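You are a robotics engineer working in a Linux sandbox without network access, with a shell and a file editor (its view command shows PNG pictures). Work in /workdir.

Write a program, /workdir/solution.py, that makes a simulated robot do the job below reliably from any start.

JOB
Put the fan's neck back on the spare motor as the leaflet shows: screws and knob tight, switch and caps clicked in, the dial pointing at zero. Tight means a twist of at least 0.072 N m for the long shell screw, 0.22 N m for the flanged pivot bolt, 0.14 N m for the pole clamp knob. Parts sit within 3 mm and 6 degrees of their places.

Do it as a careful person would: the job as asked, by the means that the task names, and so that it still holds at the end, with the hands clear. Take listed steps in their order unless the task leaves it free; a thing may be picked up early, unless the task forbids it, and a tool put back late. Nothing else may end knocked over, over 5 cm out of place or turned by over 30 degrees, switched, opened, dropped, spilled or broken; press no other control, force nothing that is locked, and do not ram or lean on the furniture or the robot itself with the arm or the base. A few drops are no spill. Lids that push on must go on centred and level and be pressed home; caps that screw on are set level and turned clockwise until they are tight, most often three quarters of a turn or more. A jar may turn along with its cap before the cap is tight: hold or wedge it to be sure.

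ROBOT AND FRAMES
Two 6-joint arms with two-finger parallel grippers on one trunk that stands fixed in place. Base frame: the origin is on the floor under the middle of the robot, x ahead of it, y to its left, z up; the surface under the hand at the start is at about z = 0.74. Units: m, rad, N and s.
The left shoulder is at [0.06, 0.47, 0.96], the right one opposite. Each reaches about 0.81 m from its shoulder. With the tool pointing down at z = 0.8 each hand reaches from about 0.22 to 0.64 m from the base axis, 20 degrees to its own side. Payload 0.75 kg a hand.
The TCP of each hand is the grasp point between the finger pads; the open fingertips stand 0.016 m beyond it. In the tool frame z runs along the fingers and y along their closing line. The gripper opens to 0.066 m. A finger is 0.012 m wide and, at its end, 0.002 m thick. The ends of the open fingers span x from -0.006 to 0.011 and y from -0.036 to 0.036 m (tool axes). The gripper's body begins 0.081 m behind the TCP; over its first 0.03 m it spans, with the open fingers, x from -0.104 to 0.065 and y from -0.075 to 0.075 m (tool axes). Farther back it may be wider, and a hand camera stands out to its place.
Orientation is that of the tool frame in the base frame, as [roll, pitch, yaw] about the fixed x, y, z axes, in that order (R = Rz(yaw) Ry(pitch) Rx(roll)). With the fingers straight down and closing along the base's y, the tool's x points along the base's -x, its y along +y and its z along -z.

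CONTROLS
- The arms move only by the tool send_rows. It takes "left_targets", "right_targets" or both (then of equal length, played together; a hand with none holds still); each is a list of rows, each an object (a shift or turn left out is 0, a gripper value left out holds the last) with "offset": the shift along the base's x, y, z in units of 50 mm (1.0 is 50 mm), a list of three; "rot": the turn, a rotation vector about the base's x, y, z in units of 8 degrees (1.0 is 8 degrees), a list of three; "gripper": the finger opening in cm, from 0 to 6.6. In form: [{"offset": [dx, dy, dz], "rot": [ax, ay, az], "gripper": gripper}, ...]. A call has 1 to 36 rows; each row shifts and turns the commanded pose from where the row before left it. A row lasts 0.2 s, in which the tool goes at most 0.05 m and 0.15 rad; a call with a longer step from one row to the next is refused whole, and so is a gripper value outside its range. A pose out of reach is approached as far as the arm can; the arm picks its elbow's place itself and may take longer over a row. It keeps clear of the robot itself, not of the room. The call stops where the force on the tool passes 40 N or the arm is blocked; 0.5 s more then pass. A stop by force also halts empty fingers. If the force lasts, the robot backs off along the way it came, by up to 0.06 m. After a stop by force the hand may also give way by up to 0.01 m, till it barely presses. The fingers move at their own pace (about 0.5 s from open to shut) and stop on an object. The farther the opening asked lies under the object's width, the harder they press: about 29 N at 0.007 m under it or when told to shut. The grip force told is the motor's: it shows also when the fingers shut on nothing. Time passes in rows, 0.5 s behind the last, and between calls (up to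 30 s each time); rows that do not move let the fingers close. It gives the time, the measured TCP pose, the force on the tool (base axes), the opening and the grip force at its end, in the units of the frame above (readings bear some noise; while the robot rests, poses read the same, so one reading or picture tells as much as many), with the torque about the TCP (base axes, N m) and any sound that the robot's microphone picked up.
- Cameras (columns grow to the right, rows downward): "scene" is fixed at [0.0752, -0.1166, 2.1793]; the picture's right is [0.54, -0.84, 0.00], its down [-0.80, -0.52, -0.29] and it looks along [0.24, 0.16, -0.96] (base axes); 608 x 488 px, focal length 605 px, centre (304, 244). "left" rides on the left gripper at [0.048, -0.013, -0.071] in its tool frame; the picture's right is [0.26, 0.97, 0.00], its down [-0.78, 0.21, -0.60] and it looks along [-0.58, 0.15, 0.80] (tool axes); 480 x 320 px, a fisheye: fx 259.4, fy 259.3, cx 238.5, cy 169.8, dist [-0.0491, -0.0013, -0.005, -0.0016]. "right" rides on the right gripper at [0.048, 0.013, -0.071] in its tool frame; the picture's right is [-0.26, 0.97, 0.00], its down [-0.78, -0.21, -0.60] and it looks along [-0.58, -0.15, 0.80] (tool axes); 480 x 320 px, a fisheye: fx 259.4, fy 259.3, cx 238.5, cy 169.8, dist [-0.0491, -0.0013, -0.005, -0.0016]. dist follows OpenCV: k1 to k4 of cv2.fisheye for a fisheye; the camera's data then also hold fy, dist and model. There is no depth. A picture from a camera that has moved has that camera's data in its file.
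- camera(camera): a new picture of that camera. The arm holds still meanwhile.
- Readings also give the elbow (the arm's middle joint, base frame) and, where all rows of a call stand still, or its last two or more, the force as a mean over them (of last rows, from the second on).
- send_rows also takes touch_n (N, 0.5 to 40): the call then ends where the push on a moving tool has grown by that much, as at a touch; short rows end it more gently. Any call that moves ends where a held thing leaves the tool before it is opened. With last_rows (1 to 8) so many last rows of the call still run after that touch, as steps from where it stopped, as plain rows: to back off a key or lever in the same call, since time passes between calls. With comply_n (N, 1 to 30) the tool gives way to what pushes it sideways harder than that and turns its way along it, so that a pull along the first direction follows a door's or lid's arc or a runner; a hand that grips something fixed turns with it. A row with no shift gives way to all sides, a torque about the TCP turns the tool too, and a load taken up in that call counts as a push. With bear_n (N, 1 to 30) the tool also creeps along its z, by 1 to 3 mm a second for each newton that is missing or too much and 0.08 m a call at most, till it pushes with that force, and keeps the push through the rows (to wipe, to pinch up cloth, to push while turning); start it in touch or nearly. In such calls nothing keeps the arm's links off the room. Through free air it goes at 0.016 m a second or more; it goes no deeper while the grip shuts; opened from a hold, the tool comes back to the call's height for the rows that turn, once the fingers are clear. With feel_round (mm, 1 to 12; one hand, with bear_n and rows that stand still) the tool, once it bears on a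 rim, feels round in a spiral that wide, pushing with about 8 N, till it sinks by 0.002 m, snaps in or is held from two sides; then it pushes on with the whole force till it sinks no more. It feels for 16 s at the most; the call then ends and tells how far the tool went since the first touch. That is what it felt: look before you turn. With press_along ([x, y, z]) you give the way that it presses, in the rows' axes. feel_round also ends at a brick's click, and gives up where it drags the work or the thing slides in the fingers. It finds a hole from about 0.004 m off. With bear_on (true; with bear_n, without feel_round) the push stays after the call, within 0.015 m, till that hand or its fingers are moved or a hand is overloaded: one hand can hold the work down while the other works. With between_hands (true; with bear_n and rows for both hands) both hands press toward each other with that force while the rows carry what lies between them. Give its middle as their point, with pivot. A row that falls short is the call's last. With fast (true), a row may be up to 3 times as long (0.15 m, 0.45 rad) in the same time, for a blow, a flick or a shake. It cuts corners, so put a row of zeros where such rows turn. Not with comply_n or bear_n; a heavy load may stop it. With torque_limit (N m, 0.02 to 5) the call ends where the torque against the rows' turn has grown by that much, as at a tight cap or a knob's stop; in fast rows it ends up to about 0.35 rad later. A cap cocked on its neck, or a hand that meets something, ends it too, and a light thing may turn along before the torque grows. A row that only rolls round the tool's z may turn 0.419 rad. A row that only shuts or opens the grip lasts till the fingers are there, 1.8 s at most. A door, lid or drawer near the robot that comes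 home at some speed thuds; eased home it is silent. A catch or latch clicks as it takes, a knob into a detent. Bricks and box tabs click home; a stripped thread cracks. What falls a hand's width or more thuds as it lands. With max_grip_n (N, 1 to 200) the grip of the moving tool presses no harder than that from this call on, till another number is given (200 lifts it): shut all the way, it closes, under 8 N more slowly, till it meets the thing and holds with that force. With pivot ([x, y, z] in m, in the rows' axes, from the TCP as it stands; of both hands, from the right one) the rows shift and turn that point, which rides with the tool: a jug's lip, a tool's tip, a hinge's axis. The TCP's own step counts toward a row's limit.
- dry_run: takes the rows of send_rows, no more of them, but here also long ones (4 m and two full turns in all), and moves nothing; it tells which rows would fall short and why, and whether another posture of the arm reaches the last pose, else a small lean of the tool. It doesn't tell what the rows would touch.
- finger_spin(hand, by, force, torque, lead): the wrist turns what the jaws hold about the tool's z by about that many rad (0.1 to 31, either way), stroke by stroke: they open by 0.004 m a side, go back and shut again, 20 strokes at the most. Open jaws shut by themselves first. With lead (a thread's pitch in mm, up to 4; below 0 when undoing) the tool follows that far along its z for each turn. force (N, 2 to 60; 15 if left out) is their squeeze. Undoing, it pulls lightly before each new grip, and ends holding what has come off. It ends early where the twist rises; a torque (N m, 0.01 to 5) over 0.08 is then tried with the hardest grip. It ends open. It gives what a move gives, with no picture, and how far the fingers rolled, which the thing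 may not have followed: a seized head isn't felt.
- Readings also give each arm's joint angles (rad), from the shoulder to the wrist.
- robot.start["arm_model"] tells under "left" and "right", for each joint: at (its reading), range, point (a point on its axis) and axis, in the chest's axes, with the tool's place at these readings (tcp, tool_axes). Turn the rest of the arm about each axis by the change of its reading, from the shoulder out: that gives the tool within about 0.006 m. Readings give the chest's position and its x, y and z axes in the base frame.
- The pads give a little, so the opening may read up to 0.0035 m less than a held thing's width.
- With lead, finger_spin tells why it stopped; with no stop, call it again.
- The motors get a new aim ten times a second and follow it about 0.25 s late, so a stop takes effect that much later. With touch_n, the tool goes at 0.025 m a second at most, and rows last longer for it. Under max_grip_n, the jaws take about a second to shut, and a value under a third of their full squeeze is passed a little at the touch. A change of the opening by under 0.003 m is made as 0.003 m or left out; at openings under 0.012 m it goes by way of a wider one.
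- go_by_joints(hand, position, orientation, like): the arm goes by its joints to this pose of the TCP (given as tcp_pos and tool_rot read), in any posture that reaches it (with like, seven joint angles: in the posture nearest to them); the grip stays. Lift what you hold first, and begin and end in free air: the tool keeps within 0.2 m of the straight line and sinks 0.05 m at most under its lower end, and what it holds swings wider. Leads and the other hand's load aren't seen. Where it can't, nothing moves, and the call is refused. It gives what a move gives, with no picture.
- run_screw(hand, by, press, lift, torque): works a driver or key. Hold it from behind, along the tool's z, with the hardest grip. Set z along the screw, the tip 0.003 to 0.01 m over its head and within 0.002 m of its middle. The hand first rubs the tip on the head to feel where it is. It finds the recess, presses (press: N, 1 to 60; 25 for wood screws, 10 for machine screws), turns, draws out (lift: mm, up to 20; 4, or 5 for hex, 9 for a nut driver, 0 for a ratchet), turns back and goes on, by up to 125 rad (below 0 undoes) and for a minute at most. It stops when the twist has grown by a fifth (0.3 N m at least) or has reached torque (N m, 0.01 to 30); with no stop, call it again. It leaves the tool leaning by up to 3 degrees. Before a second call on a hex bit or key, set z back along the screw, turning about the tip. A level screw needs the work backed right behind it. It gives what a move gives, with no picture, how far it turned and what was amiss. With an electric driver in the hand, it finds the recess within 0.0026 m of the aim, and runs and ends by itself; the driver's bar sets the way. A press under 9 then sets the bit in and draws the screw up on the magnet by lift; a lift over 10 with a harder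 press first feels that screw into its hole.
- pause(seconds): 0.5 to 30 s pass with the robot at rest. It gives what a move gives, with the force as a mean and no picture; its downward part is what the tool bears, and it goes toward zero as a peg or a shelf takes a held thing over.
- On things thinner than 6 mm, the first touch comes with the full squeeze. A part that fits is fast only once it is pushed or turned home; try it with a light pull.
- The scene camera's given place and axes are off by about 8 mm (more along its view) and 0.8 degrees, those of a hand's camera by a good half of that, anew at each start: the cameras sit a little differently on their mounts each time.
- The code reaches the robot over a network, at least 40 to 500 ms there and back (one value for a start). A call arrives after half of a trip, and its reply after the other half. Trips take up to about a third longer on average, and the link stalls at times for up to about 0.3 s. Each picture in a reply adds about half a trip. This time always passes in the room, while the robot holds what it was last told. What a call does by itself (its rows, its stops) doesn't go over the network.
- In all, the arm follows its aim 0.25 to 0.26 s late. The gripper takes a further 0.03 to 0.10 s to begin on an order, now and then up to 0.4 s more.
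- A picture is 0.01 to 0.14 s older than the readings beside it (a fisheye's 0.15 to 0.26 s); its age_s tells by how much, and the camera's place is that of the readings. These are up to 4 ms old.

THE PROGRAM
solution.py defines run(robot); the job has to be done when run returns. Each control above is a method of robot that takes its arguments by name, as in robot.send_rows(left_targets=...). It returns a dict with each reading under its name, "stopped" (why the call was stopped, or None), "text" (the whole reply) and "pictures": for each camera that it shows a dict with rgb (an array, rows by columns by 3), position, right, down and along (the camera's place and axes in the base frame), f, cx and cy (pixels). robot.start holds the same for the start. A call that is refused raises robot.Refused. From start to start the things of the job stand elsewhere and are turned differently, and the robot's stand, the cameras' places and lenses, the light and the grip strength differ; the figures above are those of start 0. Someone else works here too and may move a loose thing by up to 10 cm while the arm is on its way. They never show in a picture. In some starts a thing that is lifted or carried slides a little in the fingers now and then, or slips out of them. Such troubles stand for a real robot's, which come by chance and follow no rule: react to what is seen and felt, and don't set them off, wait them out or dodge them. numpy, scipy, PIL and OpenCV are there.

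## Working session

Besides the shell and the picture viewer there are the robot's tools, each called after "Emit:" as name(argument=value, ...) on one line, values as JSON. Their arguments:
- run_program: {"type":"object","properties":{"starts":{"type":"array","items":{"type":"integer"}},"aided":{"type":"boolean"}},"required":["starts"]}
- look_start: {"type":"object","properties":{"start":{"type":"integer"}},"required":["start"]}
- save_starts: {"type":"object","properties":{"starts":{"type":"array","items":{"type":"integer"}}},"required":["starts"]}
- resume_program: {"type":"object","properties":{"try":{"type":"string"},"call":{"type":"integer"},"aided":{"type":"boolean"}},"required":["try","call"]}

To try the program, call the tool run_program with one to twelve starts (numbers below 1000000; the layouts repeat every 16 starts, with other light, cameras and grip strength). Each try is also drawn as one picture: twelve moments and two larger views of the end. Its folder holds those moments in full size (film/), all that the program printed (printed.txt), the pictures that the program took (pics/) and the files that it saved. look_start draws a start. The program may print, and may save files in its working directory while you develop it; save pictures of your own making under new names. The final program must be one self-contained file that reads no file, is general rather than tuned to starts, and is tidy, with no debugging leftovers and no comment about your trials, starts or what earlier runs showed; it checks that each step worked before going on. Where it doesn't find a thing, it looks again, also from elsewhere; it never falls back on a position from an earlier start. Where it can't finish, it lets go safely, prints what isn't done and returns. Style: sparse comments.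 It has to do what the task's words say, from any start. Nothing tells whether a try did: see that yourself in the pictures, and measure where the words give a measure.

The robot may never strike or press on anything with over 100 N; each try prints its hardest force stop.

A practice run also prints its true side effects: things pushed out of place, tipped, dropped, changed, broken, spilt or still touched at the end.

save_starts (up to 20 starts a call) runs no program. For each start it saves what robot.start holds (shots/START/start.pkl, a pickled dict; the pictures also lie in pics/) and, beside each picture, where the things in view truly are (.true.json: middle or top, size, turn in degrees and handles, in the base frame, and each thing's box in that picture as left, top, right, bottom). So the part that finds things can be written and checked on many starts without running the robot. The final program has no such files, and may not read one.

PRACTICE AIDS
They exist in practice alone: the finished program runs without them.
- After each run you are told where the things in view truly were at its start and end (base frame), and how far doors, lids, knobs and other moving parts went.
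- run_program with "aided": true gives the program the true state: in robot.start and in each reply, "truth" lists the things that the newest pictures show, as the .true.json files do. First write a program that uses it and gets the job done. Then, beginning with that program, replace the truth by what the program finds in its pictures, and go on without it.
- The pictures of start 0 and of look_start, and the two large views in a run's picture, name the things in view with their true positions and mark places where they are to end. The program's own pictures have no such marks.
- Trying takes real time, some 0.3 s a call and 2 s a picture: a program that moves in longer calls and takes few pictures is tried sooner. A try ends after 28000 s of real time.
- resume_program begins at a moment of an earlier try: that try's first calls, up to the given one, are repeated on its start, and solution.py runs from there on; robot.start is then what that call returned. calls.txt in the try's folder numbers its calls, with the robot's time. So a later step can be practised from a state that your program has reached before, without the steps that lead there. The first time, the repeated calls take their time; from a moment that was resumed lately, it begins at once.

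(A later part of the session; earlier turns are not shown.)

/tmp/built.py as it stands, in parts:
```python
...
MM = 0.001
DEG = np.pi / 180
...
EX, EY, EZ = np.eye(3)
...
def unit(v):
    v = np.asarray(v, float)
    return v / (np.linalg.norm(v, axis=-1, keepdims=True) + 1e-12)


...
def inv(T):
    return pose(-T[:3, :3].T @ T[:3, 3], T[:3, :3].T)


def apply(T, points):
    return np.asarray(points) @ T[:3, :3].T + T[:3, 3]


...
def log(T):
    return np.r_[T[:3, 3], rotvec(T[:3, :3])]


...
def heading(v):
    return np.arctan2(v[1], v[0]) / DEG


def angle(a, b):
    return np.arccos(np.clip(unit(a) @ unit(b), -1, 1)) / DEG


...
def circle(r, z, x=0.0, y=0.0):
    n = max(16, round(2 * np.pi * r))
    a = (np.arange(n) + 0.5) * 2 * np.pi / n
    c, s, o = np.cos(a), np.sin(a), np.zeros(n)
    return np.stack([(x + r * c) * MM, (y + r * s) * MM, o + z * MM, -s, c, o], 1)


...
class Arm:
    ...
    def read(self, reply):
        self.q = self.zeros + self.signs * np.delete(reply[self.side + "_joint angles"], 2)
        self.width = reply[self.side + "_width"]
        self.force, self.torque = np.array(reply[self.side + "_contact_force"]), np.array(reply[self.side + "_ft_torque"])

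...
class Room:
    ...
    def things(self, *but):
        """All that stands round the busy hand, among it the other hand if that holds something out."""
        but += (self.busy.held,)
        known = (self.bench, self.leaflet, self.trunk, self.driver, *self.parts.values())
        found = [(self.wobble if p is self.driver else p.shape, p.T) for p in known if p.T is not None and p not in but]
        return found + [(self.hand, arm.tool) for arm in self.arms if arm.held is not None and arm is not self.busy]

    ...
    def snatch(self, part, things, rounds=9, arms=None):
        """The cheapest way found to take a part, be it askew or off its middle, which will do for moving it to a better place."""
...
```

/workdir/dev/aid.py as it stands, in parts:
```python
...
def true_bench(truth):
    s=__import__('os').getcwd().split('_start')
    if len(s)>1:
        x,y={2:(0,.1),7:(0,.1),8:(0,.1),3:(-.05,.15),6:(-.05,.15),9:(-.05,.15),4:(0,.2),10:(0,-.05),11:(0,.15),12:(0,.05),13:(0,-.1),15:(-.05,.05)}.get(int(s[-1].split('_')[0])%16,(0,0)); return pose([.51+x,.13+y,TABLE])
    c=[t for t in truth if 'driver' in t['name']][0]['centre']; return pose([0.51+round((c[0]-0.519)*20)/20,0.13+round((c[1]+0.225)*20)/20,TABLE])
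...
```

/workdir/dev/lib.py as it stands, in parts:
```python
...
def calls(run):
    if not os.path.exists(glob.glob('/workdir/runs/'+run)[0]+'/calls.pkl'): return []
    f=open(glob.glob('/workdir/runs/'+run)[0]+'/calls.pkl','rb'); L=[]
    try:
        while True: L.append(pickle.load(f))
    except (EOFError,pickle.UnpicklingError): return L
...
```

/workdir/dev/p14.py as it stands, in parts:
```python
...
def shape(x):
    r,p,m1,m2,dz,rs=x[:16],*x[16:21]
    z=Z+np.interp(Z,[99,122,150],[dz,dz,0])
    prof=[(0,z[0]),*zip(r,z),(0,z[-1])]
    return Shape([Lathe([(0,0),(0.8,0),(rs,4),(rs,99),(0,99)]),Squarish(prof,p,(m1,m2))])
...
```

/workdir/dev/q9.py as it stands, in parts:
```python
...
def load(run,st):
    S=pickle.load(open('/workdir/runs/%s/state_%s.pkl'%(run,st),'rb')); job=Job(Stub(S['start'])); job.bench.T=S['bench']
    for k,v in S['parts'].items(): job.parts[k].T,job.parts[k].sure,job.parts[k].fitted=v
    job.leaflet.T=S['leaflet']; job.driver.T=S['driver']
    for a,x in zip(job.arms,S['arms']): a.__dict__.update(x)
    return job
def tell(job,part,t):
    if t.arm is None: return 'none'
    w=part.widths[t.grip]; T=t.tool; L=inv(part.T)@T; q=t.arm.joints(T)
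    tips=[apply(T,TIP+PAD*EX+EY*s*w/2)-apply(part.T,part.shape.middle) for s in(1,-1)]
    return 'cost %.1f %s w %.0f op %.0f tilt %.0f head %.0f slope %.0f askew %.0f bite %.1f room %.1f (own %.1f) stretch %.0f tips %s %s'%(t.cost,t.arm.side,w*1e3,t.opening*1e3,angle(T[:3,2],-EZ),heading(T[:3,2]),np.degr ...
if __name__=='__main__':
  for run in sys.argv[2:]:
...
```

View /tmp/a.png

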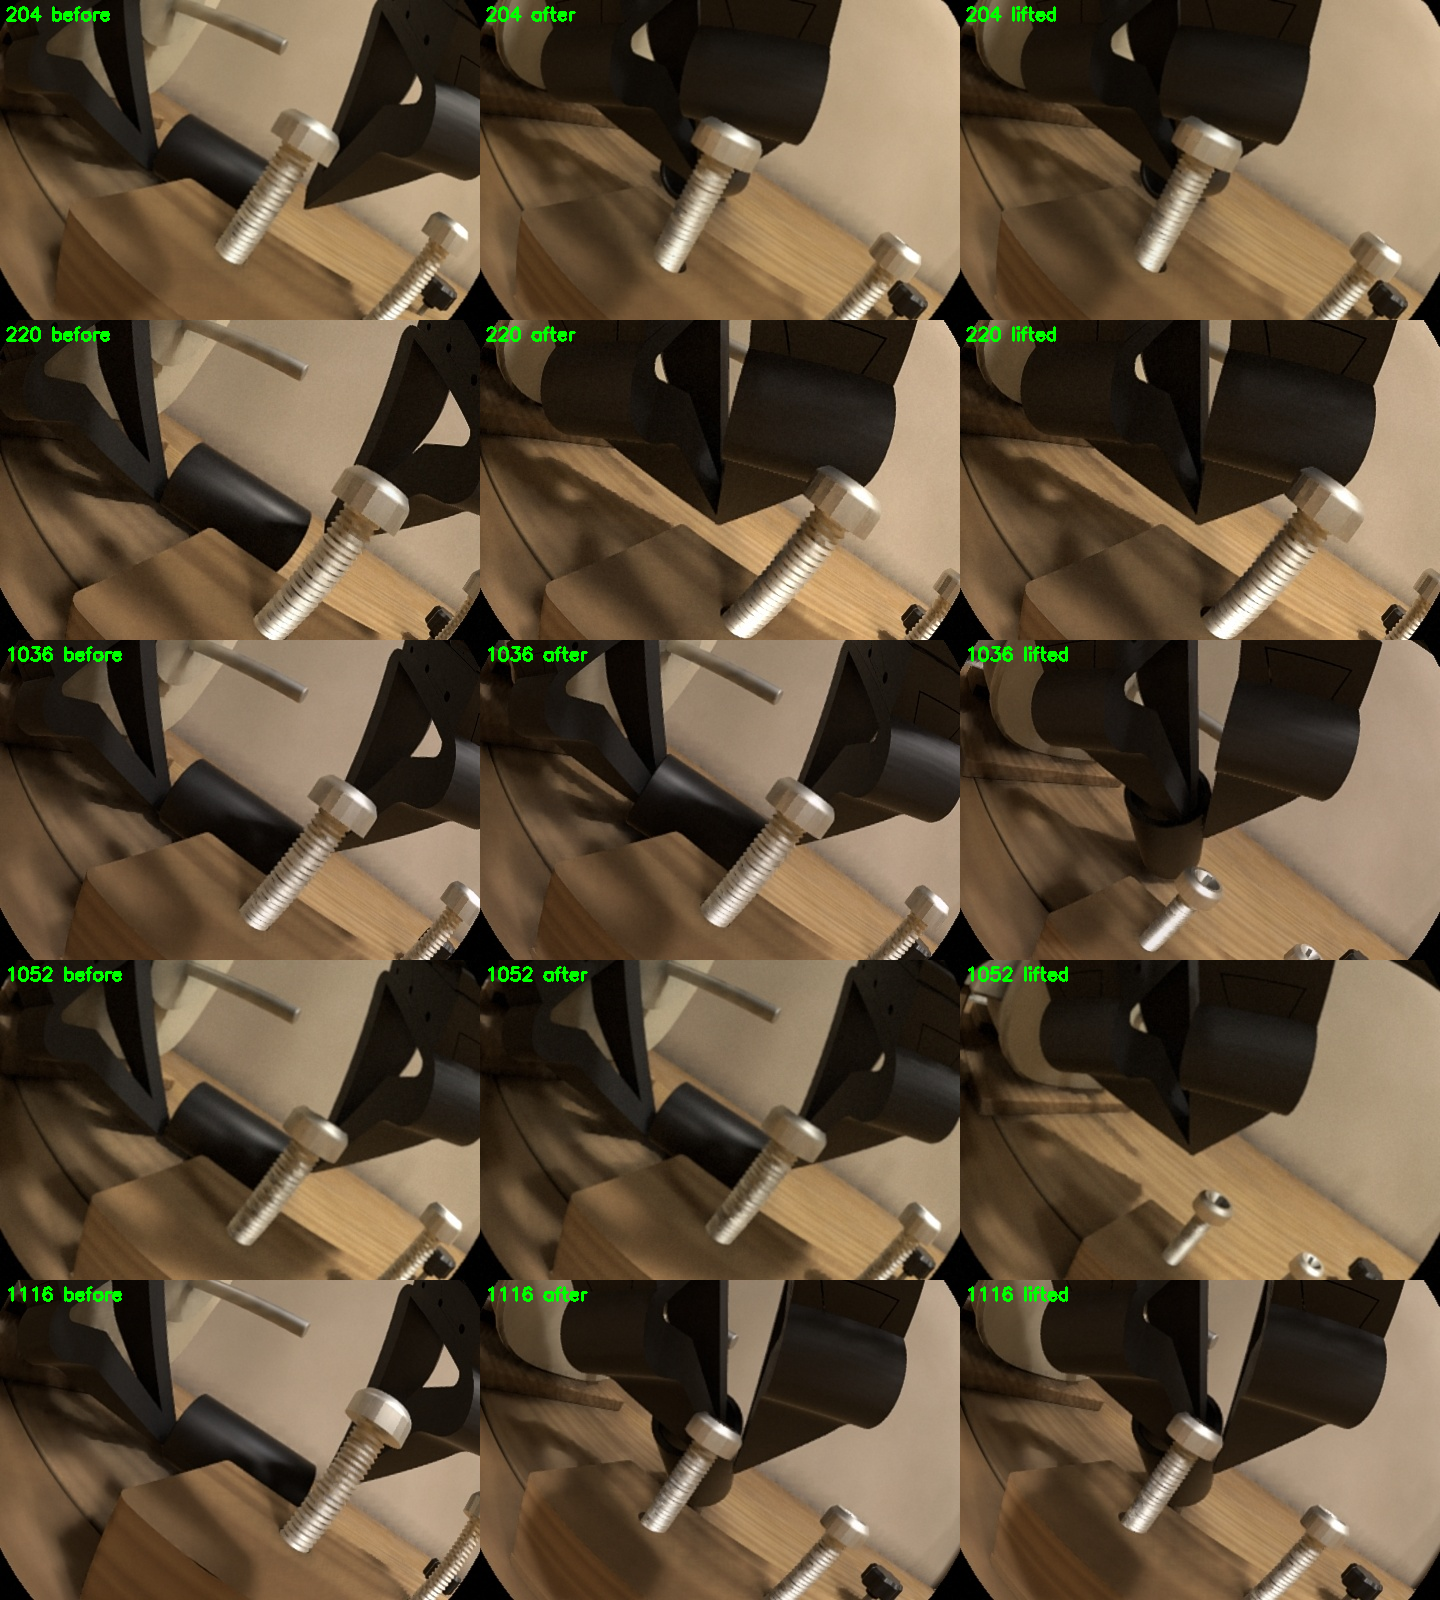

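```bash
cd /workdir/runs; for s in 620 1004 1020 1084 1100 1132 1068; do echo == $s; sed -n '/STEP take/,/Traceback/p' 056_start$s/log.txt | grep -E "route|TRUE|bite" | cut -c1-170 | sed 's/.*s TRUE/TRUE/' | tr '\n' '|'; echo; done; python3 - <<'EOF'
import cv2,glob,numpy as np
rows=[]
for s in (620,1004,1084):
    ims=[]
    for n in ('before','after','lifted'):
        f=glob.glob('/workdir/runs/056_start%d/ov/*_%s.jpg'%(s,n)); im=cv2.imread(f[0]) if f else np.zeros((320,480,3),'u1')
        cv2.putText(im,'%d %s'%(s,n),(5,20),0,0.6,(0,255,0),2); ims.append(im)
    rows.append(np.hstack(ims))
cv2.imwrite('/tmp/a.png',np.vstack(rows))
EOF
cat ../src/b_shapes.py | sed -n 1,125p
```

```text
== 620
129 244s route pole sleeve 7.61 left via tilt 49 slope 19 w 52 open 66|129 244s bite 4.0|TRUE before 628.0,32.0,756.0 tilt 0 yaw -171.00 w 65.7|TRUE after 629.0,32.0,756.0 tilt 0 yaw -171.00 w 56.1|TRUE lifted 560.0,32.0,820.0 tilt 1 yaw -170.00 w 56.1|
== 1004
120 248s route pole sleeve 8.33 left via tilt 52 slope -19 w 52 open 66|120 248s bite 4.0|TRUE before 629.0,31.0,756.0 tilt 0 yaw -171.00 w 66.0|TRUE after 630.0,33.0,759.0 tilt 7 yaw -166.00 w 54.9|TRUE lifted 585.0,32.0,824.0 tilt 8 yaw -166.00 w 54.6|
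== 1020
121 239s route pole sleeve 7.85 left via tilt 51 slope -20 w 52 open 66|121 239s bite 4.0|TRUE before 629.0,32.0,756.0 tilt 0 yaw -171.00 w 65.9|TRUE after 630.0,29.0,756.0 tilt 1 yaw -170.00 w 57.0|TRUE lifted 584.0,32.0,821.0 tilt 1 yaw -169.00 w 57.0|
== 1084
127 274s route pole sleeve 7.49 left via tilt 50 slope 19 w 52 open 66|127 274s bite 5.5|TRUE before 628.0,32.0,756.0 tilt 0 yaw -171.00 w 65.8|TRUE after 627.0,33.0,757.0 tilt 8 yaw -163.00 w 51.8|TRUE lifted 556.0,36.0,822.0 tilt 14 yaw -160.00 w 51.7|
== 1100
112 227s route pole sleeve 8.92 left via tilt 53 slope -21 w 52 open 66|112 227s bite 4.0|TRUE before 616.0,29.0,756.0 tilt 45 yaw -169.00 w 65.8|TRUE after 617.0,31.0,756.0 tilt 57 yaw -159.00 w 48.1|TRUE lifted 571.0,33.0,821.0 tilt 57 yaw -159.00 w 47.8|
== 1132
123 239s route pole sleeve 9.01 left via tilt 54 slope -19 w 52 open 66|123 239s bite 5.5|TRUE before 628.0,32.0,756.0 tilt 0 yaw -171.00 w 65.8|TRUE after 629.0,34.0,756.0 tilt 1 yaw -171.00 w 57.4|TRUE lifted 583.0,34.0,821.0 tilt 1 yaw -170.00 w 57.4|
== 1068
128 248s route pole sleeve 10.02 left via tilt 54 slope -21 w 52 open 66|128 248s bite 4.0|TRUE before 623.0,30.0,756.0 tilt 22 yaw -170.00 w 65.7|TRUE after 620.0,32.0,756.0 tilt 29 yaw -156.00 w 46.7|TRUE lifted 619.0,36.0,768.0 tilt 79 yaw -164.00 w 4.4|


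# ---------------------------------------------------------------- what the things look like

# In the cradle's frame, whose origin lies on the table under the pivot post.
TOP = (-290, 385), (-900, 625)
SCREW_HOLES = dict(screw1=shift(45.2, -172, 4), screw2=shift(45.2, -200, 4))
KNOB_HOLE = shift(45.2, -263.7, 15.6)
DRIVER_HOLE = shift(10.8, -358, 6) @ turn(EZ, 12)


def lying(z):
    """Lays a lathe's axis along x at height z; its own x then points down."""
    return shift(z=z) @ turn(EY, 90)


def cradle_shape():
    plate, seat, cheek, gap, side, step, saddle = 9.4, 55.8, 71.9, 19.9, 33.0, 40.1, (-167.4, -145.7)
    solids = [
        box((-175.3, step), 91.0, (0, plate)),
        box((step, 181.0), (-71.6, 87.4), (0, plate)),
        box((-99.5, -44.5), 59.0, (plate, 45.4)),
        box(saddle, 2 * gap, (plate, seat), False),
        box(saddle, (gap, side), (plate, cheek)),
        box(saddle, (-side, -gap), (plate, cheek)),
        box((-13.5, 13.1), 30.8, (plate, 48.5)),
    ]
    marks = [circle(3.7, plate + 0.3, x, y) for x in (-129.6, 20.5) for y in (-37.9, 37.9)]
    marks += [line((x, -gap, seat), (x, gap, seat)) for x in saddle]
    return Shape(solids, marks)


def motor_shape():
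    under, lug_top, mount, axis = 48.5, 57.7, 26.4, shift(115, 0, 75.5) @ turn(EX, 90)
    section = [(a * x, b * z) for a in (1, -1) for b in (1, -1) for x, z in ((1, 0.38), (0.82, 0.82), (0.38, 1))]
    return Shape([
        tube(18.8, under, lug_top),
        box((10.0, mount), 28.0, (under, lug_top), False),
        tube(7.3, lug_top, 79.2, 3.2),
        box((mount, 51.5), (-33.2, 28.8), (47.9, 102.2)),
        Hull([(115 + r * x, y, 75.5 + r * z) for x, z in section for y, r in ((-63, 66), (58, 60), (82, 44))], False),
        tube(20, 60, 82, place=axis, drawn=False),
        tube(5, 60, 143, place=axis, drawn=False),
        box((170, 205), (15, 55), (55, 95), False),
    ])


def stands_shape():
    rack_top, block_top, tray, rail, rails, seat_top = 26.1, 70.0, 5.8, 6.4, (-172.0, -127.3), 12.2
    solids = [
        box((28.2, 62.1), (-284.6, -154.9), (0, rack_top)),
        box((-13.7, 35.9), (-382.9, -333.4), (0, block_top)),
        box((-183.5, -116.2), (-154.7, -95.3), (0, tray)),
        box(rails, (-140.8, -135.6), (tray, rail)),
        box(rails, (-114.0, -108.8), (tray, rail)),
        box((-139.7, -109.6), (-374.7, -344.7), (0, seat_top)),
        box((-208.4, -191.0), (-319.7, -280.2), (0, 8.8)),
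    ]
    row = 45.2
    marks = [circle(3.1, rack_top, row, -229.7), circle(3.0, rack_top, row, -263.7),
             circle(4.0, block_top, 11.1, -358.1), circle(5.5, seat_top, -124.6, -359.8)]
    return Shape(solids, marks)


def surroundings_shape():
    """The walls, and the other fan with its propeller and leaflet."""
    return Shape([
        box((-500, 500), (645, 800), (0, 900), False),
        box((385, 500), (-1300, 800), (0, 900), False),
        tube(105, 0, 36, place=shift(-142, -746), drawn=False),
        box((-290, 200), (-1300, -905), (0, 450), False),
        Hull([(x, y, z) for y in (-1100, -675) for x, z in ((175, 0), (310, 270), (385, 270), (385, 0))], False),
    ])


def driver_shape():
    handle = [(0, 99.5), (4.6, 99.6), (8, 100.5), (10.6, 102.5), (12.6, 105.5), (13.1, 110.5), (12.2, 116.5), (12, 122.5), (13.2, 130.4),
              (15, 140.2), (15.8, 150), (16.1, 165), (16.1, 194), (14.4, 199), (10.7, 202), (3.8, 204), (0, 204.1)]
    return Shape([Lathe([(0, 0), (0.8, 0), (3, 5), (3, 100), (0, 100)]), Squarish(handle, 2.7, (126, 188.3))])


def wobble_shape():
    """The room that the screwdriver takes up as it wobbles in its block."""
    return Shape([Lathe([(0, 0), (4, 0), (5, 97), (16, 100), (22, 165), (23, 205), (0, 207)], drawn=False)])


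def hand_shape():
    """A hand that holds the screwdriver."""
    fingers = [Hull(s.corners / MM + [0, 14 * side, 0], False) for side in (1, -1) for s in finger_shape(side, 1.5).solids]
    boxes = ((38, 68), 60, (-100, -63)), ((-35, 35), 154, (-115, -81)), ((-108, 0), 60, (-135, -81)), (78, 78, (-240, -100))
    return Shape(fingers + [box(*sides, False) for sides in boxes])


def leaflet_shape():
    return Shape([Hull([(x, y, z) for y in (-210, 210) for x, z in ((-96.5, 0), (35, 266), (96.5, 266), (96.5, 0))])])


def lower_shape():
    rim, floor, outer, inner, top, eye, lobe = 29.9, 9.5, 48.8, 45.8, 29.5, 71.7, 17.9
    end, pipe, bore, post, under, fence = -107.3, 19.5, 16.5, 35.1, 20.5, 14.9
    bowl = Lathe([(0, 0), (33.2, 0), (44.4, 12), (outer, 24), (outer, rim), (inner, rim), (44, 20), (39.1, floor), (0, floor)])
    lip, lip_end = 13.0, end + 2
    trough = Lathe([(lip, end), (pipe, end), (pipe, -44), (bore, -44), (bore, lip_end), (lip, lip_end)], lying(rim), 1)
    thick, thin, hole, shoulder, post_top = 5.2, 4.4, 2.2, rim, 33.4
    posts = [Lathe([(hole, floor), (thick, floor), (thick, shoulder), (thin, shoulder), (thin, post_top), (hole, post_top)],
                   shift(y=y)) for y in (-post, post)]
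    web = 12.9
    solids = [bowl, trough, tube(lobe, under, top, 8.4, shift(eye)), box((46, eye - 12), 2 * web, (under, top), False)]
    marks = [line((47, y, top), (eye - 13, y, top)) for y in (-web, web)]
    wall, square, apart, length, width = 0.9, 15.3, 26.6, 8.0, 17.5
    for x, a, b in ((-apart, length, width), (0, square, square), (apart, length, width)):
        for s in (1, -1):
            solids.append(box((x + s * a, x + s * (a + wall)), 2 * b, (floor, fence), False))
            solids.append(box((x - a - wall, x + a + wall), (s * b, s * (b + wall)), (floor, fence), False))
        for w, z in ((0, floor), (0, fence), (wall, fence)):
            marks.append(outline([(x - a - w, -b - w, z), (x + a + w, -b - w, z), (x + a + w, b + w, z), (x - a - w, b + w, z)]))
    return Shape(solids + posts, marks)


def upper_shape():
    top, hole, end, pipe, post = 30.3, 3.9, -106.1, 19.4, 34.8
    dome = Lathe([(45, 0), (48, 0), (47.9, 8), (45.5, 15), (42.2, 21), (38.2, 26), (34, 28.5), (27, top), (hole, top),
                  (hole, 28), (27, 28), (40, 19)])
    trough = Lathe([(13, end), (pipe, end), (pipe, -42), (16, -42), (16, end + 2), (13, end + 2)], lying(0), -1)
    boss, bore, boss_top = 7.1, 3.2, 29.5
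```

View /tmp/a.png

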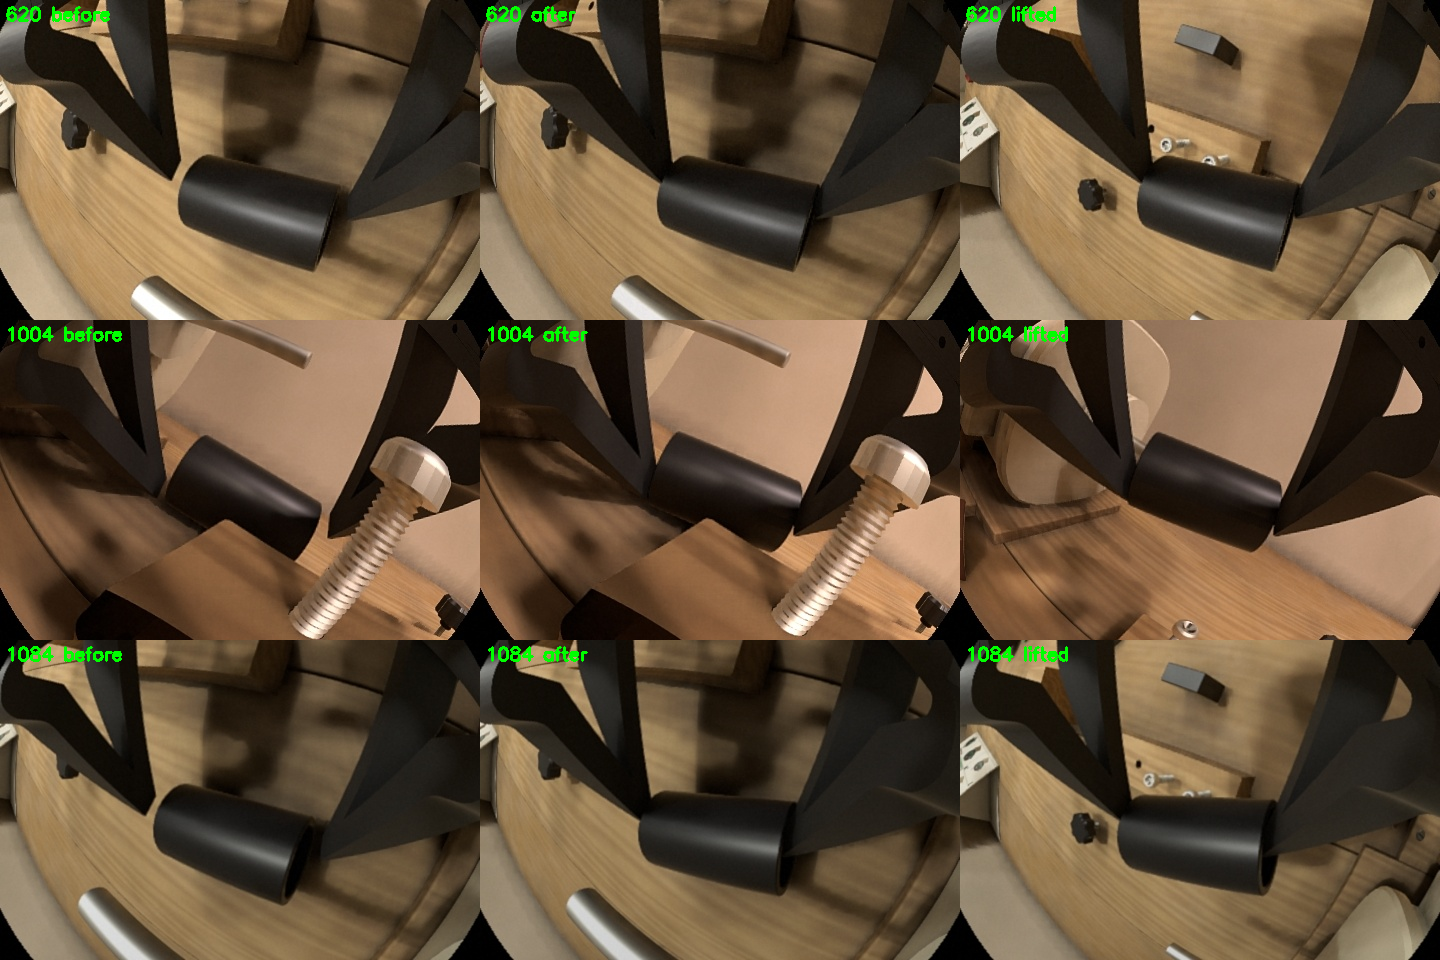

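Emit:
look_start(start=1004)

```text
clock: 0.0
left_tcp_pos: [0.313, 0.1641, 1.0398]
left_tool_rot: [3.131, -0.009, 3.14]
left_contact_force: [1.0, 0.4, -0.4]
left_ft_torque: [-0.05, 0.0, 0.0]
left_width: 0.066
left_finger_force: 0.1
left_joint angles: [0.88, 0.138, 0.0, 1.466, 0.0, 1.553, 0.876]
left_elbow: [0.1239, 0.3929, 1.249]
right_tcp_pos: [0.3264, -0.1335, 1.0498]
right_tool_rot: [-3.129, -0.01, -3.138]
right_contact_force: [-0.4, 0.4, -0.8]
right_ft_torque: [0.03, -0.07, 0.01]
right_width: 0.066
right_finger_force: 0.1
right_joint angles: [0.901, 0.253, 0.0, 1.272, 0.002, 1.634, 0.895]
right_elbow: [0.1418, -0.3658, 1.236]
chest position: [-0.0, -0.0, 0.9601]
chest axes: [[1.0, 0.0, 0.0], [0.0, 1.0, 0.0], [0.0, 0.0, 1.0]]
pictures: runs/057_start1004/pics/000_scene.png, runs/057_start1004/pics/000_right.png, runs/057_start1004/pics/000_left.png
```

View /workdir/runs/057_start1004/pics/000_scene.png

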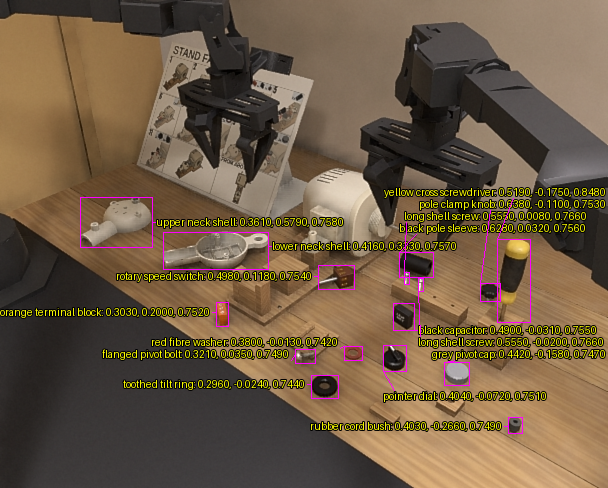

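```bash
cd /workdir; sed -n 1,135p src/d_arm.py; sed -n 305,374p src/d_arm.py
```

```text
# ---------------------------------------------------------------- an arm

DOWN = turn(EY, 180)
PAD = np.array([3.0, 0, 13.0]) * MM
TIP = np.array([0, 0, 15.4]) * MM
WIDEST = 66 * MM
REACH = 0.6
# A joint hangs by SAG, trails its aim by PLAY in the way it last moved, and gives by 1 / STIFFNESS under a torque.
SAG = np.array([0, 20.0, 8.0, 0, 1.0, 0]) * 1e-3
PLAY = np.array([2.5, 15.0, 6.0, 3.0, 3.5, 3.0]) * 1e-3
LEEWAY = np.array([0.05, 0.003, 0.05, 0.05, 0.05, 0.05])
TICK = 1.6e-3
STIFFNESS = np.array([200.0, 430, 430, 100, 100, 50])
ROLL_STIFFNESS = 9.3
# Doubt about the arm's base, its joints' zeros and the camera's mount.
DOUBT = np.r_[np.array([20, 20, 7]) * MM, np.array([0.4, 0.4, 2, 0.6, 0.6, 0.6, 2.5, 2.5, 2.5]) * DEG, [3.5 * MM] * 3, [0.45 * DEG] * 3]
FINGERS = {side: finger_shape(side) for side in (1, -1)}
FAT_FINGERS = {side: finger_shape(side, 0.9) for side in (1, -1)}


class Trouble(Exception):
    """A step went otherwise than planned."""


def spun(axis, angles):
    """Rotations about one coordinate axis, as a stack of poses."""
    i, j = (axis + 1) % 3, (axis + 2) % 3
    T = np.zeros(np.shape(angles) + (4, 4)) + np.eye(4)
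    T[..., i, i] = T[..., j, j] = np.cos(angles)
    T[..., j, i] = np.sin(angles)
    T[..., i, j] = -T[..., j, i]
    return T


def small_log(T):
    w = [T[..., 2, 1] - T[..., 1, 2], T[..., 0, 2] - T[..., 2, 0], T[..., 1, 0] - T[..., 0, 1]]
    return np.concatenate([T[..., :3, 3], np.stack(w, -1) / 2], -1)


def lifted(T, height):
    return pose(EZ * height) @ T


def between(A, B, share):
    return pose(A[:3, 3] + share * (B[:3, 3] - A[:3, 3]), rot(share * rotvec(B[:3, :3] @ A[:3, :3].T)) @ A[:3, :3])


class Arm:
    """Kinematics, calibration and motion. Poses are true ones; joint values are as the motors read them."""

    def __init__(self, robot, side):
        self.robot, self.side = robot, side
        model, chest = robot.start["arm_model"][side], np.array(robot.start["chest position"])
        self.shoulder, elbow, wrist = np.array(model["point"])[[1, 3, 5]] + chest
        tool = pose(model["tcp"] + chest, np.array(model["tool_axes"]).T)
        self.links = norm(elbow - self.shoulder), norm(wrist - elbow), norm(tool[:3, 3] - wrist)
        self.forget()
        real = [0, 1, 3, 4, 5, 6]
        q = self.nominal_joints(tool)
        self.signs = np.sign((self.jacobian(q)[3:].T * np.array(model["axis"])[real]).sum(1))
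        self.zeros = q - self.signs * np.array(model["at"])[real]
        self.limits = np.sort(self.zeros + self.signs * np.array(model["range"])[real].T, 0) + [[1], [-1]] * LEEWAY
        self.read(robot.start)
        self.lens = Picture(robot.start["pictures"][side])
        self.mount = inv(self.nominal(self.q)) @ self.lens.T
        self.aim, self.way, self.lag = self.q, np.zeros(6), -SAG
        self.held, self.grasp, self.span, self.clicked, self.snags = None, None, 0.0, False, []

    # kinematics

    def chain(self, q):
        """Frames at the elbow, the wrist and the tool."""
        upper, fore, hand = (pose(EX * length) for length in self.links)
        elbow = pose(self.shoulder) @ spun(2, q[..., 0]) @ spun(1, q[..., 1]) @ upper
        wrist = elbow @ spun(1, q[..., 2]) @ fore
        return elbow, wrist, wrist @ spun(0, q[..., 3]) @ spun(1, q[..., 4]) @ spun(0, q[..., 5]) @ (hand @ spun(1, np.pi / 2))

    def nominal(self, q):
        return self.chain(q)[2]

    def nominal_joints(self, T):
        upper, fore, hand = self.links
        v = T[..., :3, 3] - hand * T[..., :3, 2] - self.shoulder
        waist = np.arctan2(v[..., 1], v[..., 0])
        elbow = np.arccos(np.clip(((v * v).sum(-1) - upper ** 2 - fore ** 2) / (2 * upper * fore), -1, 1))
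        shoulder = -np.arctan2(v[..., 2], np.hypot(v[..., 0], v[..., 1])) - np.arctan2(fore * np.sin(elbow), upper + fore * np.cos(elbow))
        M = spun(1, -shoulder - elbow) @ spun(2, -waist) @ T @ spun(1, -np.pi / 2)
        wrist = np.arctan2(M[..., 1, 0], -M[..., 2, 0]), np.arccos(np.clip(M[..., 0, 0], -1, 1)), np.arctan2(M[..., 0, 1], M[..., 0, 2])
        return np.stack([waist, shoulder, elbow, *wrist], -1)

    def base(self, errors):
        return pose(self.shoulder) @ exp(errors[:6]) @ pose(-self.shoulder)

    def true(self, q, errors=None):
        errors = self.errors if errors is None else errors
        return self.base(errors) @ self.nominal(q + errors[6:12])

    def joints(self, T):
        return self.nominal_joints(inv(self.base(self.errors)) @ T) - self.errors[6:12]

    def stretch(self, q):
        upper, fore, _ = self.links
        return np.sqrt(upper ** 2 + fore ** 2 + 2 * upper * fore * np.cos(q[..., 2]))

    def unsteadiness(self, q):
        """The nearer the arm is to being straight, the more its elbow jitters."""
        return 8 * np.exp((self.stretch(q) - REACH) / (30 * MM))

    def allows(self, q):
        within = ((q > self.limits[0]) & (q < self.limits[1])).all(-1)
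        return within & (self.stretch(q) < REACH) & (self.stretch(q) > 0.17) & (q[..., 4] > 0.2) & (np.abs(q[..., [0, 3]]) < 1.9).all(-1)

    def jacobian(self, q, point=(0, 0, 0)):
        """How a point of the tool moves and turns with each joint, in the room's axes."""
        T = self.true(q + np.vstack([np.zeros(6), np.eye(6) * 1e-6])) @ pose(point)
        return adjoint(pose(R=T[0, :3, :3])) @ small_log(inv(T[0]) @ T[1:]).T / 1e-6

    @property
    def tool(self):
        return self.true(self.q)

    @property
    def load(self):
        """Points of the held part in the tool's frame."""
        return np.zeros((0, 3)) if self.held is None else apply(self.grasp, self.held.points)

    # calibration

    def forget(self):
        self.errors, self.doubt, self.sightings = np.zeros(18), np.diag(DOUBT ** 2), []

    def eye(self, q, errors=None):
        """The camera's pose in the room, or without joint values in the tool's frame."""
    def settle(self, T, point=PAD, within=0.45 * MM, height=None, tries=9):
        """Sets the wrist so that the shoulder alone, in going down, takes a point of the tool to its place in T.

        With a tolerance for the height, the elbow takes it there instead, which it does in finer steps.
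        """
        joints = [1 if height is None else 2, 3, 4, 5]
        for left in range(tries, -1, -1):
            miss = apply(T, point) - apply(self.tool, point)
            twist = rotvec(T[:3, :3] @ self.tool[:3, :3].T)[2]
            J = self.jacobian(self.q, point)[[0, 1, 2, 5]]
            if height is not None and (abs(miss[2]) < height or left < tries / 2):
                miss[2] = 0
            step, A = np.zeros(6), J[:, joints]
            step[joints] = np.linalg.solve(A.T @ A + 0.01 ** 2 * np.eye(4), A.T @ np.r_[miss, twist])
            off = np.abs(step) * np.r_[0, 0, 0, np.linalg.norm(J[:2, 3:5], axis=0), 0.045] / within
            off[2] = 0 if height is None else abs(miss[2]) / height
            if off.max() < 1 or not left:
                return
            if left < tries - 1 and angle(self.tool[:3, 2], T[:3, 2]) > 5:
                raise Trouble("something is in the hand's way")
            step *= off >= 1
            if 0 < abs(step[3]) < 0.005:
                step[0], step[3] = step[3] * (J[:2, 3] @ J[:2, 0]) / (J[:2, 0] @ J[:2, 0]), 0
            self.nudge(step, relax=True)

    def trim(self, T, point=PAD, within=1 * MM):
        """Brings all joints to their values for T, till a point of the tool is in its place."""
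        for _ in range(6):
            step = self.joints(T) - self.q
            if norm(apply(T, point) - apply(self.tool, point)) < within or np.abs(step).max() < 1.5 * TICK:
                return
            self.nudge(step * (np.abs(step) > 1.5 * TICK), relax=True)

    def draw_out(self, height, step):
        """Lifts a thing out of a narrow hole, each joint aiming only a little ahead, so that it doesn't wedge."""
        T = self.tool
        for _ in range(40):
            risen = max(self.height(T), 0)
            if risen > height:
                return
            way = self.joints(lifted(T, 1.2 * risen + step)) - self.q
            self.nudge(way * (np.abs(way) > TICK), relax=True)
            note("sink", self, T, PAD)
            if self.force[2] < -16:
                self.nudge(np.zeros(6), relax=True)
                self.rise(3 * MM)
        raise Trouble("it sticks in its hole")

    def rise(self, height, point=PAD):
        """Lifts the tool by the shoulder alone."""
        T = lifted(self.tool, height)
        for _ in range(6):
            if self.height(T, point) < -0.25 * height:
                self.nudge(np.eye(6)[1] * self.height(T, point) / -self.jacobian(self.q, point)[2, 1], ticks=2)

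    def height(self, T, point=PAD):
        return (apply(self.tool, point) - apply(T, point))[2]

    def bears(self):
        return self.force[2] > 8

    def dip(self, T, point=PAD, ticks=1):
        """Lowers the tool by the shoulder till it bears or is down at T; tells how far above T it is then."""
        for _ in range(14):
            left = self.height(T, point)
            if left < 0.6 * MM or self.bears():
                break
            self.nudge(np.eye(6)[1] * min(left, 3 * MM) / -self.jacobian(self.q, point)[2, 1], ticks=ticks)
            note("sink", self, T, point)
        return self.height(T, point)
```

```bash
cd /workdir/dev; export OMP_NUM_THREADS=1 OPENBLAS_NUM_THREADS=1; grep -n "def finger_shape" -A14 ../src/b_shapes.py; cat > q10.py <<'EOF'
from q9 import *
def draw(part,T,name,w=0.054):
    im=np.full((250,480,3),255,'u1'); c=apply(part.T,part.shape.middle); ax=part.T[:3,2]*np.sign(part.T[1,2]); u=unit(np.cross(ax,EZ)); k=4200
    for i,end in enumerate((1,-1)):
        o=np.array([130+240*i,160]); f=lambda P:np.round(o+k*np.stack([(P-c)@u,-(P-c)@EZ],-1)).astype(int)
        for r in (0.013,0.0159): cv2.circle(im,tuple(o),int(r*k),(0,0,0),1,cv2.LINE_AA)
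        s=np.sign(T[:3,1]@ax)*end; y=T[:3,1]
        P=apply(T,np.array([[-3.4-16*.7,0,-24],[-3.4,0,15.6],[8.6,0,15.6],[8.6+12.4*.7,0,-24]])*MM)
        P=P+np.outer((end*0.0265-(P[1:3].mean(0)-c)@ax)/(y@ax)*np.ones(4),y)
        cv2.polylines(im,[f(P)],False,(0,0,255),1,cv2.LINE_AA)
        for p in P: cv2.putText(im,'%.0f'%(((p-c)@ax*end-0.0265)*1e3),tuple(f(p)),0,0.4,(255,0,0),1)
    cv2.putText(im,name,(3,14),0,0.42,(0,100,0),1); return im
def sheet(ims,n=3):
    while len(ims)%n: ims.append(ims[0]*0)
    cv2.imwrite('/tmp/a.png',np.vstack([np.hstack(ims[i:i+n]) for i in range(0,len(ims),n)]))
def at_grip(run):
    job=load(run,'grip'); S=pickle.load(open('/workdir/runs/%s/state_grip.pkl'%run,'rb')); f=open('/workdir/runs/%s/calls.pkl'%run,'rb')
    while True:
        n,name,k,r=pickle.load(f)
        if 'left_joint angles' in r or 'left_joint_angles' in r: last=r
        if n>=S['n']: break
    job.arms[0].read(last); part=job.parts['sleeve']
    t=[t for t in S['truth'] if 'sleeve' in t['name']][0]; part.T[:3,3]=apply(job.bench.T@inv(true_bench(S['truth'])),np.array(t['centre']))
    return job,part,job.arms[0].tool
if __name__=='__main__':
    ims=[]
    for run in sys.argv[1:]:
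        job,part,T=at_grip(run); log_=open('/workdir/runs/%s/log.txt'%run).read()
        ims.append(draw(part,T,'%s %s tilt %.0f head %.0f slope %.0f'%(run,'FAIL' if 'FAILED' in log_ else 'ok',angle(T[:3,2],-EZ),heading(T[:3,2]),T[2,1]/DEG)))
    sheet(ims); print(job.arms[0].links,sum(job.arms[0].links[:2]))
EOF
python q10.py $(cd ../runs; ls -d 056_*)
```

```text
190:def finger_shape(side, grow=0.0):
191-    """One finger in the tool's frame, with the jaws shut."""
192-    near, far, near_z, far_z, thick = 8.6, -3.4, 15.4, 15.3, 1.8
193-    tip_y, root_near, root_far, root_in, root_out, root_side = -0.2, 19.7, -9.0, 5.2, 26.0, 20.0
194-    blade = [(near, tip_y, near_z), (far, tip_y, far_z), (near, tip_y + thick, near_z), (far, tip_y + thick, far_z),
195-             (root_near, root_in, -41), (root_far, root_in, -41), (root_side, root_out, -41), (root_far, root_out, -41)]
196-    knuckle = [(x, y, z) for y in (4.5, 24.5) for x, z in ((-7, -41), (21, -40.5), (27, -45), (30, -53), (27, -66), (-11, -66))]
197-    solids = []
198-    for corners in (np.array(blade), np.array(knuckle)):
199-        corners = np.vstack([corners + np.array(c) * grow for c in itertools.product((-1, 1), repeat=3)]) if grow else corners
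200-        solids.append(Hull(corners * [1, side, 1], drawn=not solids and not grow))
201-    return Shape(solids)
(0.30586771650502775, 0.2999762323918347, 0.19971915281214267) 0.6058439488968624
```

View /tmp/a.png

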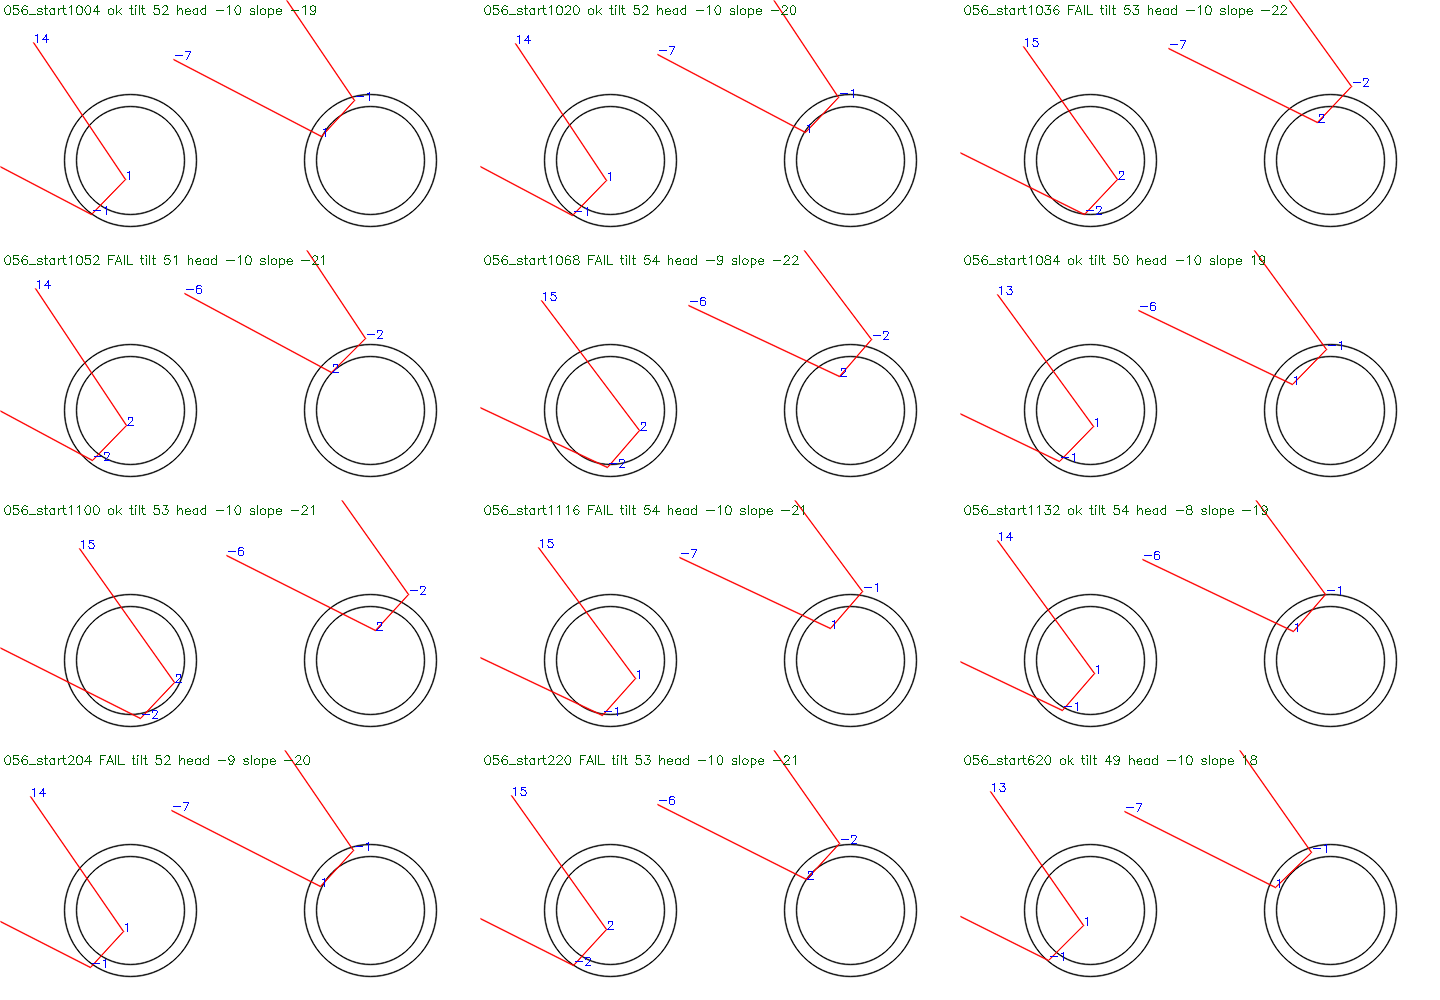

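```bash
cd /workdir/dev; export OMP_NUM_THREADS=1 OPENBLAS_NUM_THREADS=1; cat lib.py | head -20; cat > q11.py <<'EOF'
from q10 import *
import time
ims=[]
for run in sys.argv[1:]:
  for ask,f in ((10,0.4),(20,0.4),(20,0.6)):
    job=load(run,'take'); part=job.parts['sleeve']; part.askews=np.where(part.widths>0.05,ask,part.askews)
    old=part.bite; part.bite=lambda tools,widths: old(tools,widths)/np.where(widths>0.05,f/0.4*12/5,1)
    for i in range(3):
        t0=time.time(); t=job.snatch(part,job.things(part)); part.bite,b=old,part.bite; print(run,ask,f,tell(job,part,t),'%.1fs'%(time.time()-t0)); part.bite=b
        if t.arm: T=t.tool; ims.append(draw(part,T,'%d %.1f cost %.1f tilt %.0f head %.0f slope %.0f'%(ask,f,t.cost,angle(T[:3,2],-EZ),heading(T[:3,2]),T[2,1]/DEG)))
sheet(ims)
EOF
python q11.py 056_start204
```

```text
import glob,re,sys,time,pickle,json,os
sys.path.insert(0,'/workdir/dev')
def source(): return re.sub(r'~(?=-?\d)','',''.join(open(f).read() for f in sorted(glob.glob('/workdir/src/[a-y]_*.py'))))
open('/tmp/built.py','w').write(source()); exec(compile(source(),'/tmp/built.py','exec'))
def note(*a): pass
from tl import ld,tagged,grid,lab,show
np.set_printoptions(linewidth=220,suppress=True,precision=2)
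class Stub:
    class Refused(Exception): pass
    def __init__(s,start): s.start=start; s.next=None
    def camera(s,camera): return {'pictures':{camera:s.next}}
def replay(arm,d):
    arm.robot.next=d; arm.width=d['read'][arm.side+'_width']; return arm.picture()
def overlay(p,items,k=2,crop=None,size=None,others=()):
    uv=[p.trace(p.visible(sh,T,[it for j,it in enumerate(items) if j!=i]+list(others),1.5 if k>4 else 3),T)[0] for i,(sh,T) in enumerate(items)]
    uv=np.vstack(uv) if uv else np.zeros((0,2))
    H,W=p.rgb.shape[:2]; c=np.array([(W-1)/2,(H-1)/2]) if crop is None else np.array(crop); size=size or (int(W*k),int(H*k))
    M=np.array([[-k,0,size[0]/2+k*c[0]],[0,-k,size[1]/2+k*c[1]]],float)
    im=cv2.warpAffine(p.rgb[:,:,::-1].copy(),M,size,flags=cv2.INTER_CUBIC)
    for q in uv@M[:,:2].T+M[:,2]: cv2.circle(im,tuple(np.round(q*8).astype(int)),6,(255,255,0),-1,cv2.LINE_AA,3)
056_start204 10 0.4 cost 11.8 left w 52 op 66 tilt 49 head -10 slope 19 askew 19 bite 5.5 room -0.0 (own -0.0) stretch 584 tips [ -3. -23.   9.] [-9. 25. -8.] 2.3s
056_start204 10 0.4 cost 10.6 left w 52 op 66 tilt 50 head -10 slope 19 askew 20 bite 7.0 room -0.4 (own -0.4) stretch 584 tips [ -2. -23.   9.] [-8. 25. -8.] 1.8s
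056_start204 10 0.4 cost 11.2 left w 52 op 66 tilt 50 head -10 slope 20 askew 20 bite 5.5 room 0.9 (own 1.1) stretch 584 tips [ -2. -25.  10.] [-9. 23. -8.] 1.8s
056_start204 20 0.4 cost 11.0 left w 52 op 66 tilt 53 head -8 slope -20 askew 20 bite 7.0 room 0.4 (own 0.4) stretch 582 tips [-7. 26. -8.] [ -1. -23.   9.] 1.9s
056_start204 20 0.4 cost 12.1 left w 52 op 66 tilt 50 head -9 slope -22 askew 22 bite 5.5 room -0.1 (own -0.1) stretch 585 tips [-10.  23.  -8.] [ -1. -24.  11.] 1.8s
056_start204 20 0.4 cost 12.0 left w 52 op 66 tilt 52 head -8 slope -20 askew 20 bite 5.5 room 0.7 (own 1.6) stretch 582 tips [-9. 25. -7.] [ -2. -24.  10.] 1.9s
056_start204 20 0.6 cost 14.3 left w 52 op 66 tilt 53 head -8 slope -20 askew 20 bite 7.0 room -0.4 (own -0.4) stretch 582 tips [-9. 25. -9.] [ -2. -23.   9.] 1.8s
056_start204 20 0.6 cost 17.9 left w 52 op 66 tilt 54 head -8 slope -22 askew 22 bite 5.5 room 1.6 (own 1.6) stretch 582 tips [-8. 24. -8.] [ -1. -24.  12.] 2.3s
056_start204 20 0.6 cost 15.5 left w 52 op 66 tilt 50 head -9 slope -20 askew 20 bite 7.0 room -0.5 (own -0.6) stretch 584 tips [-10.  26.  -9.] [ -2. -22.   9.] 1.7s
```

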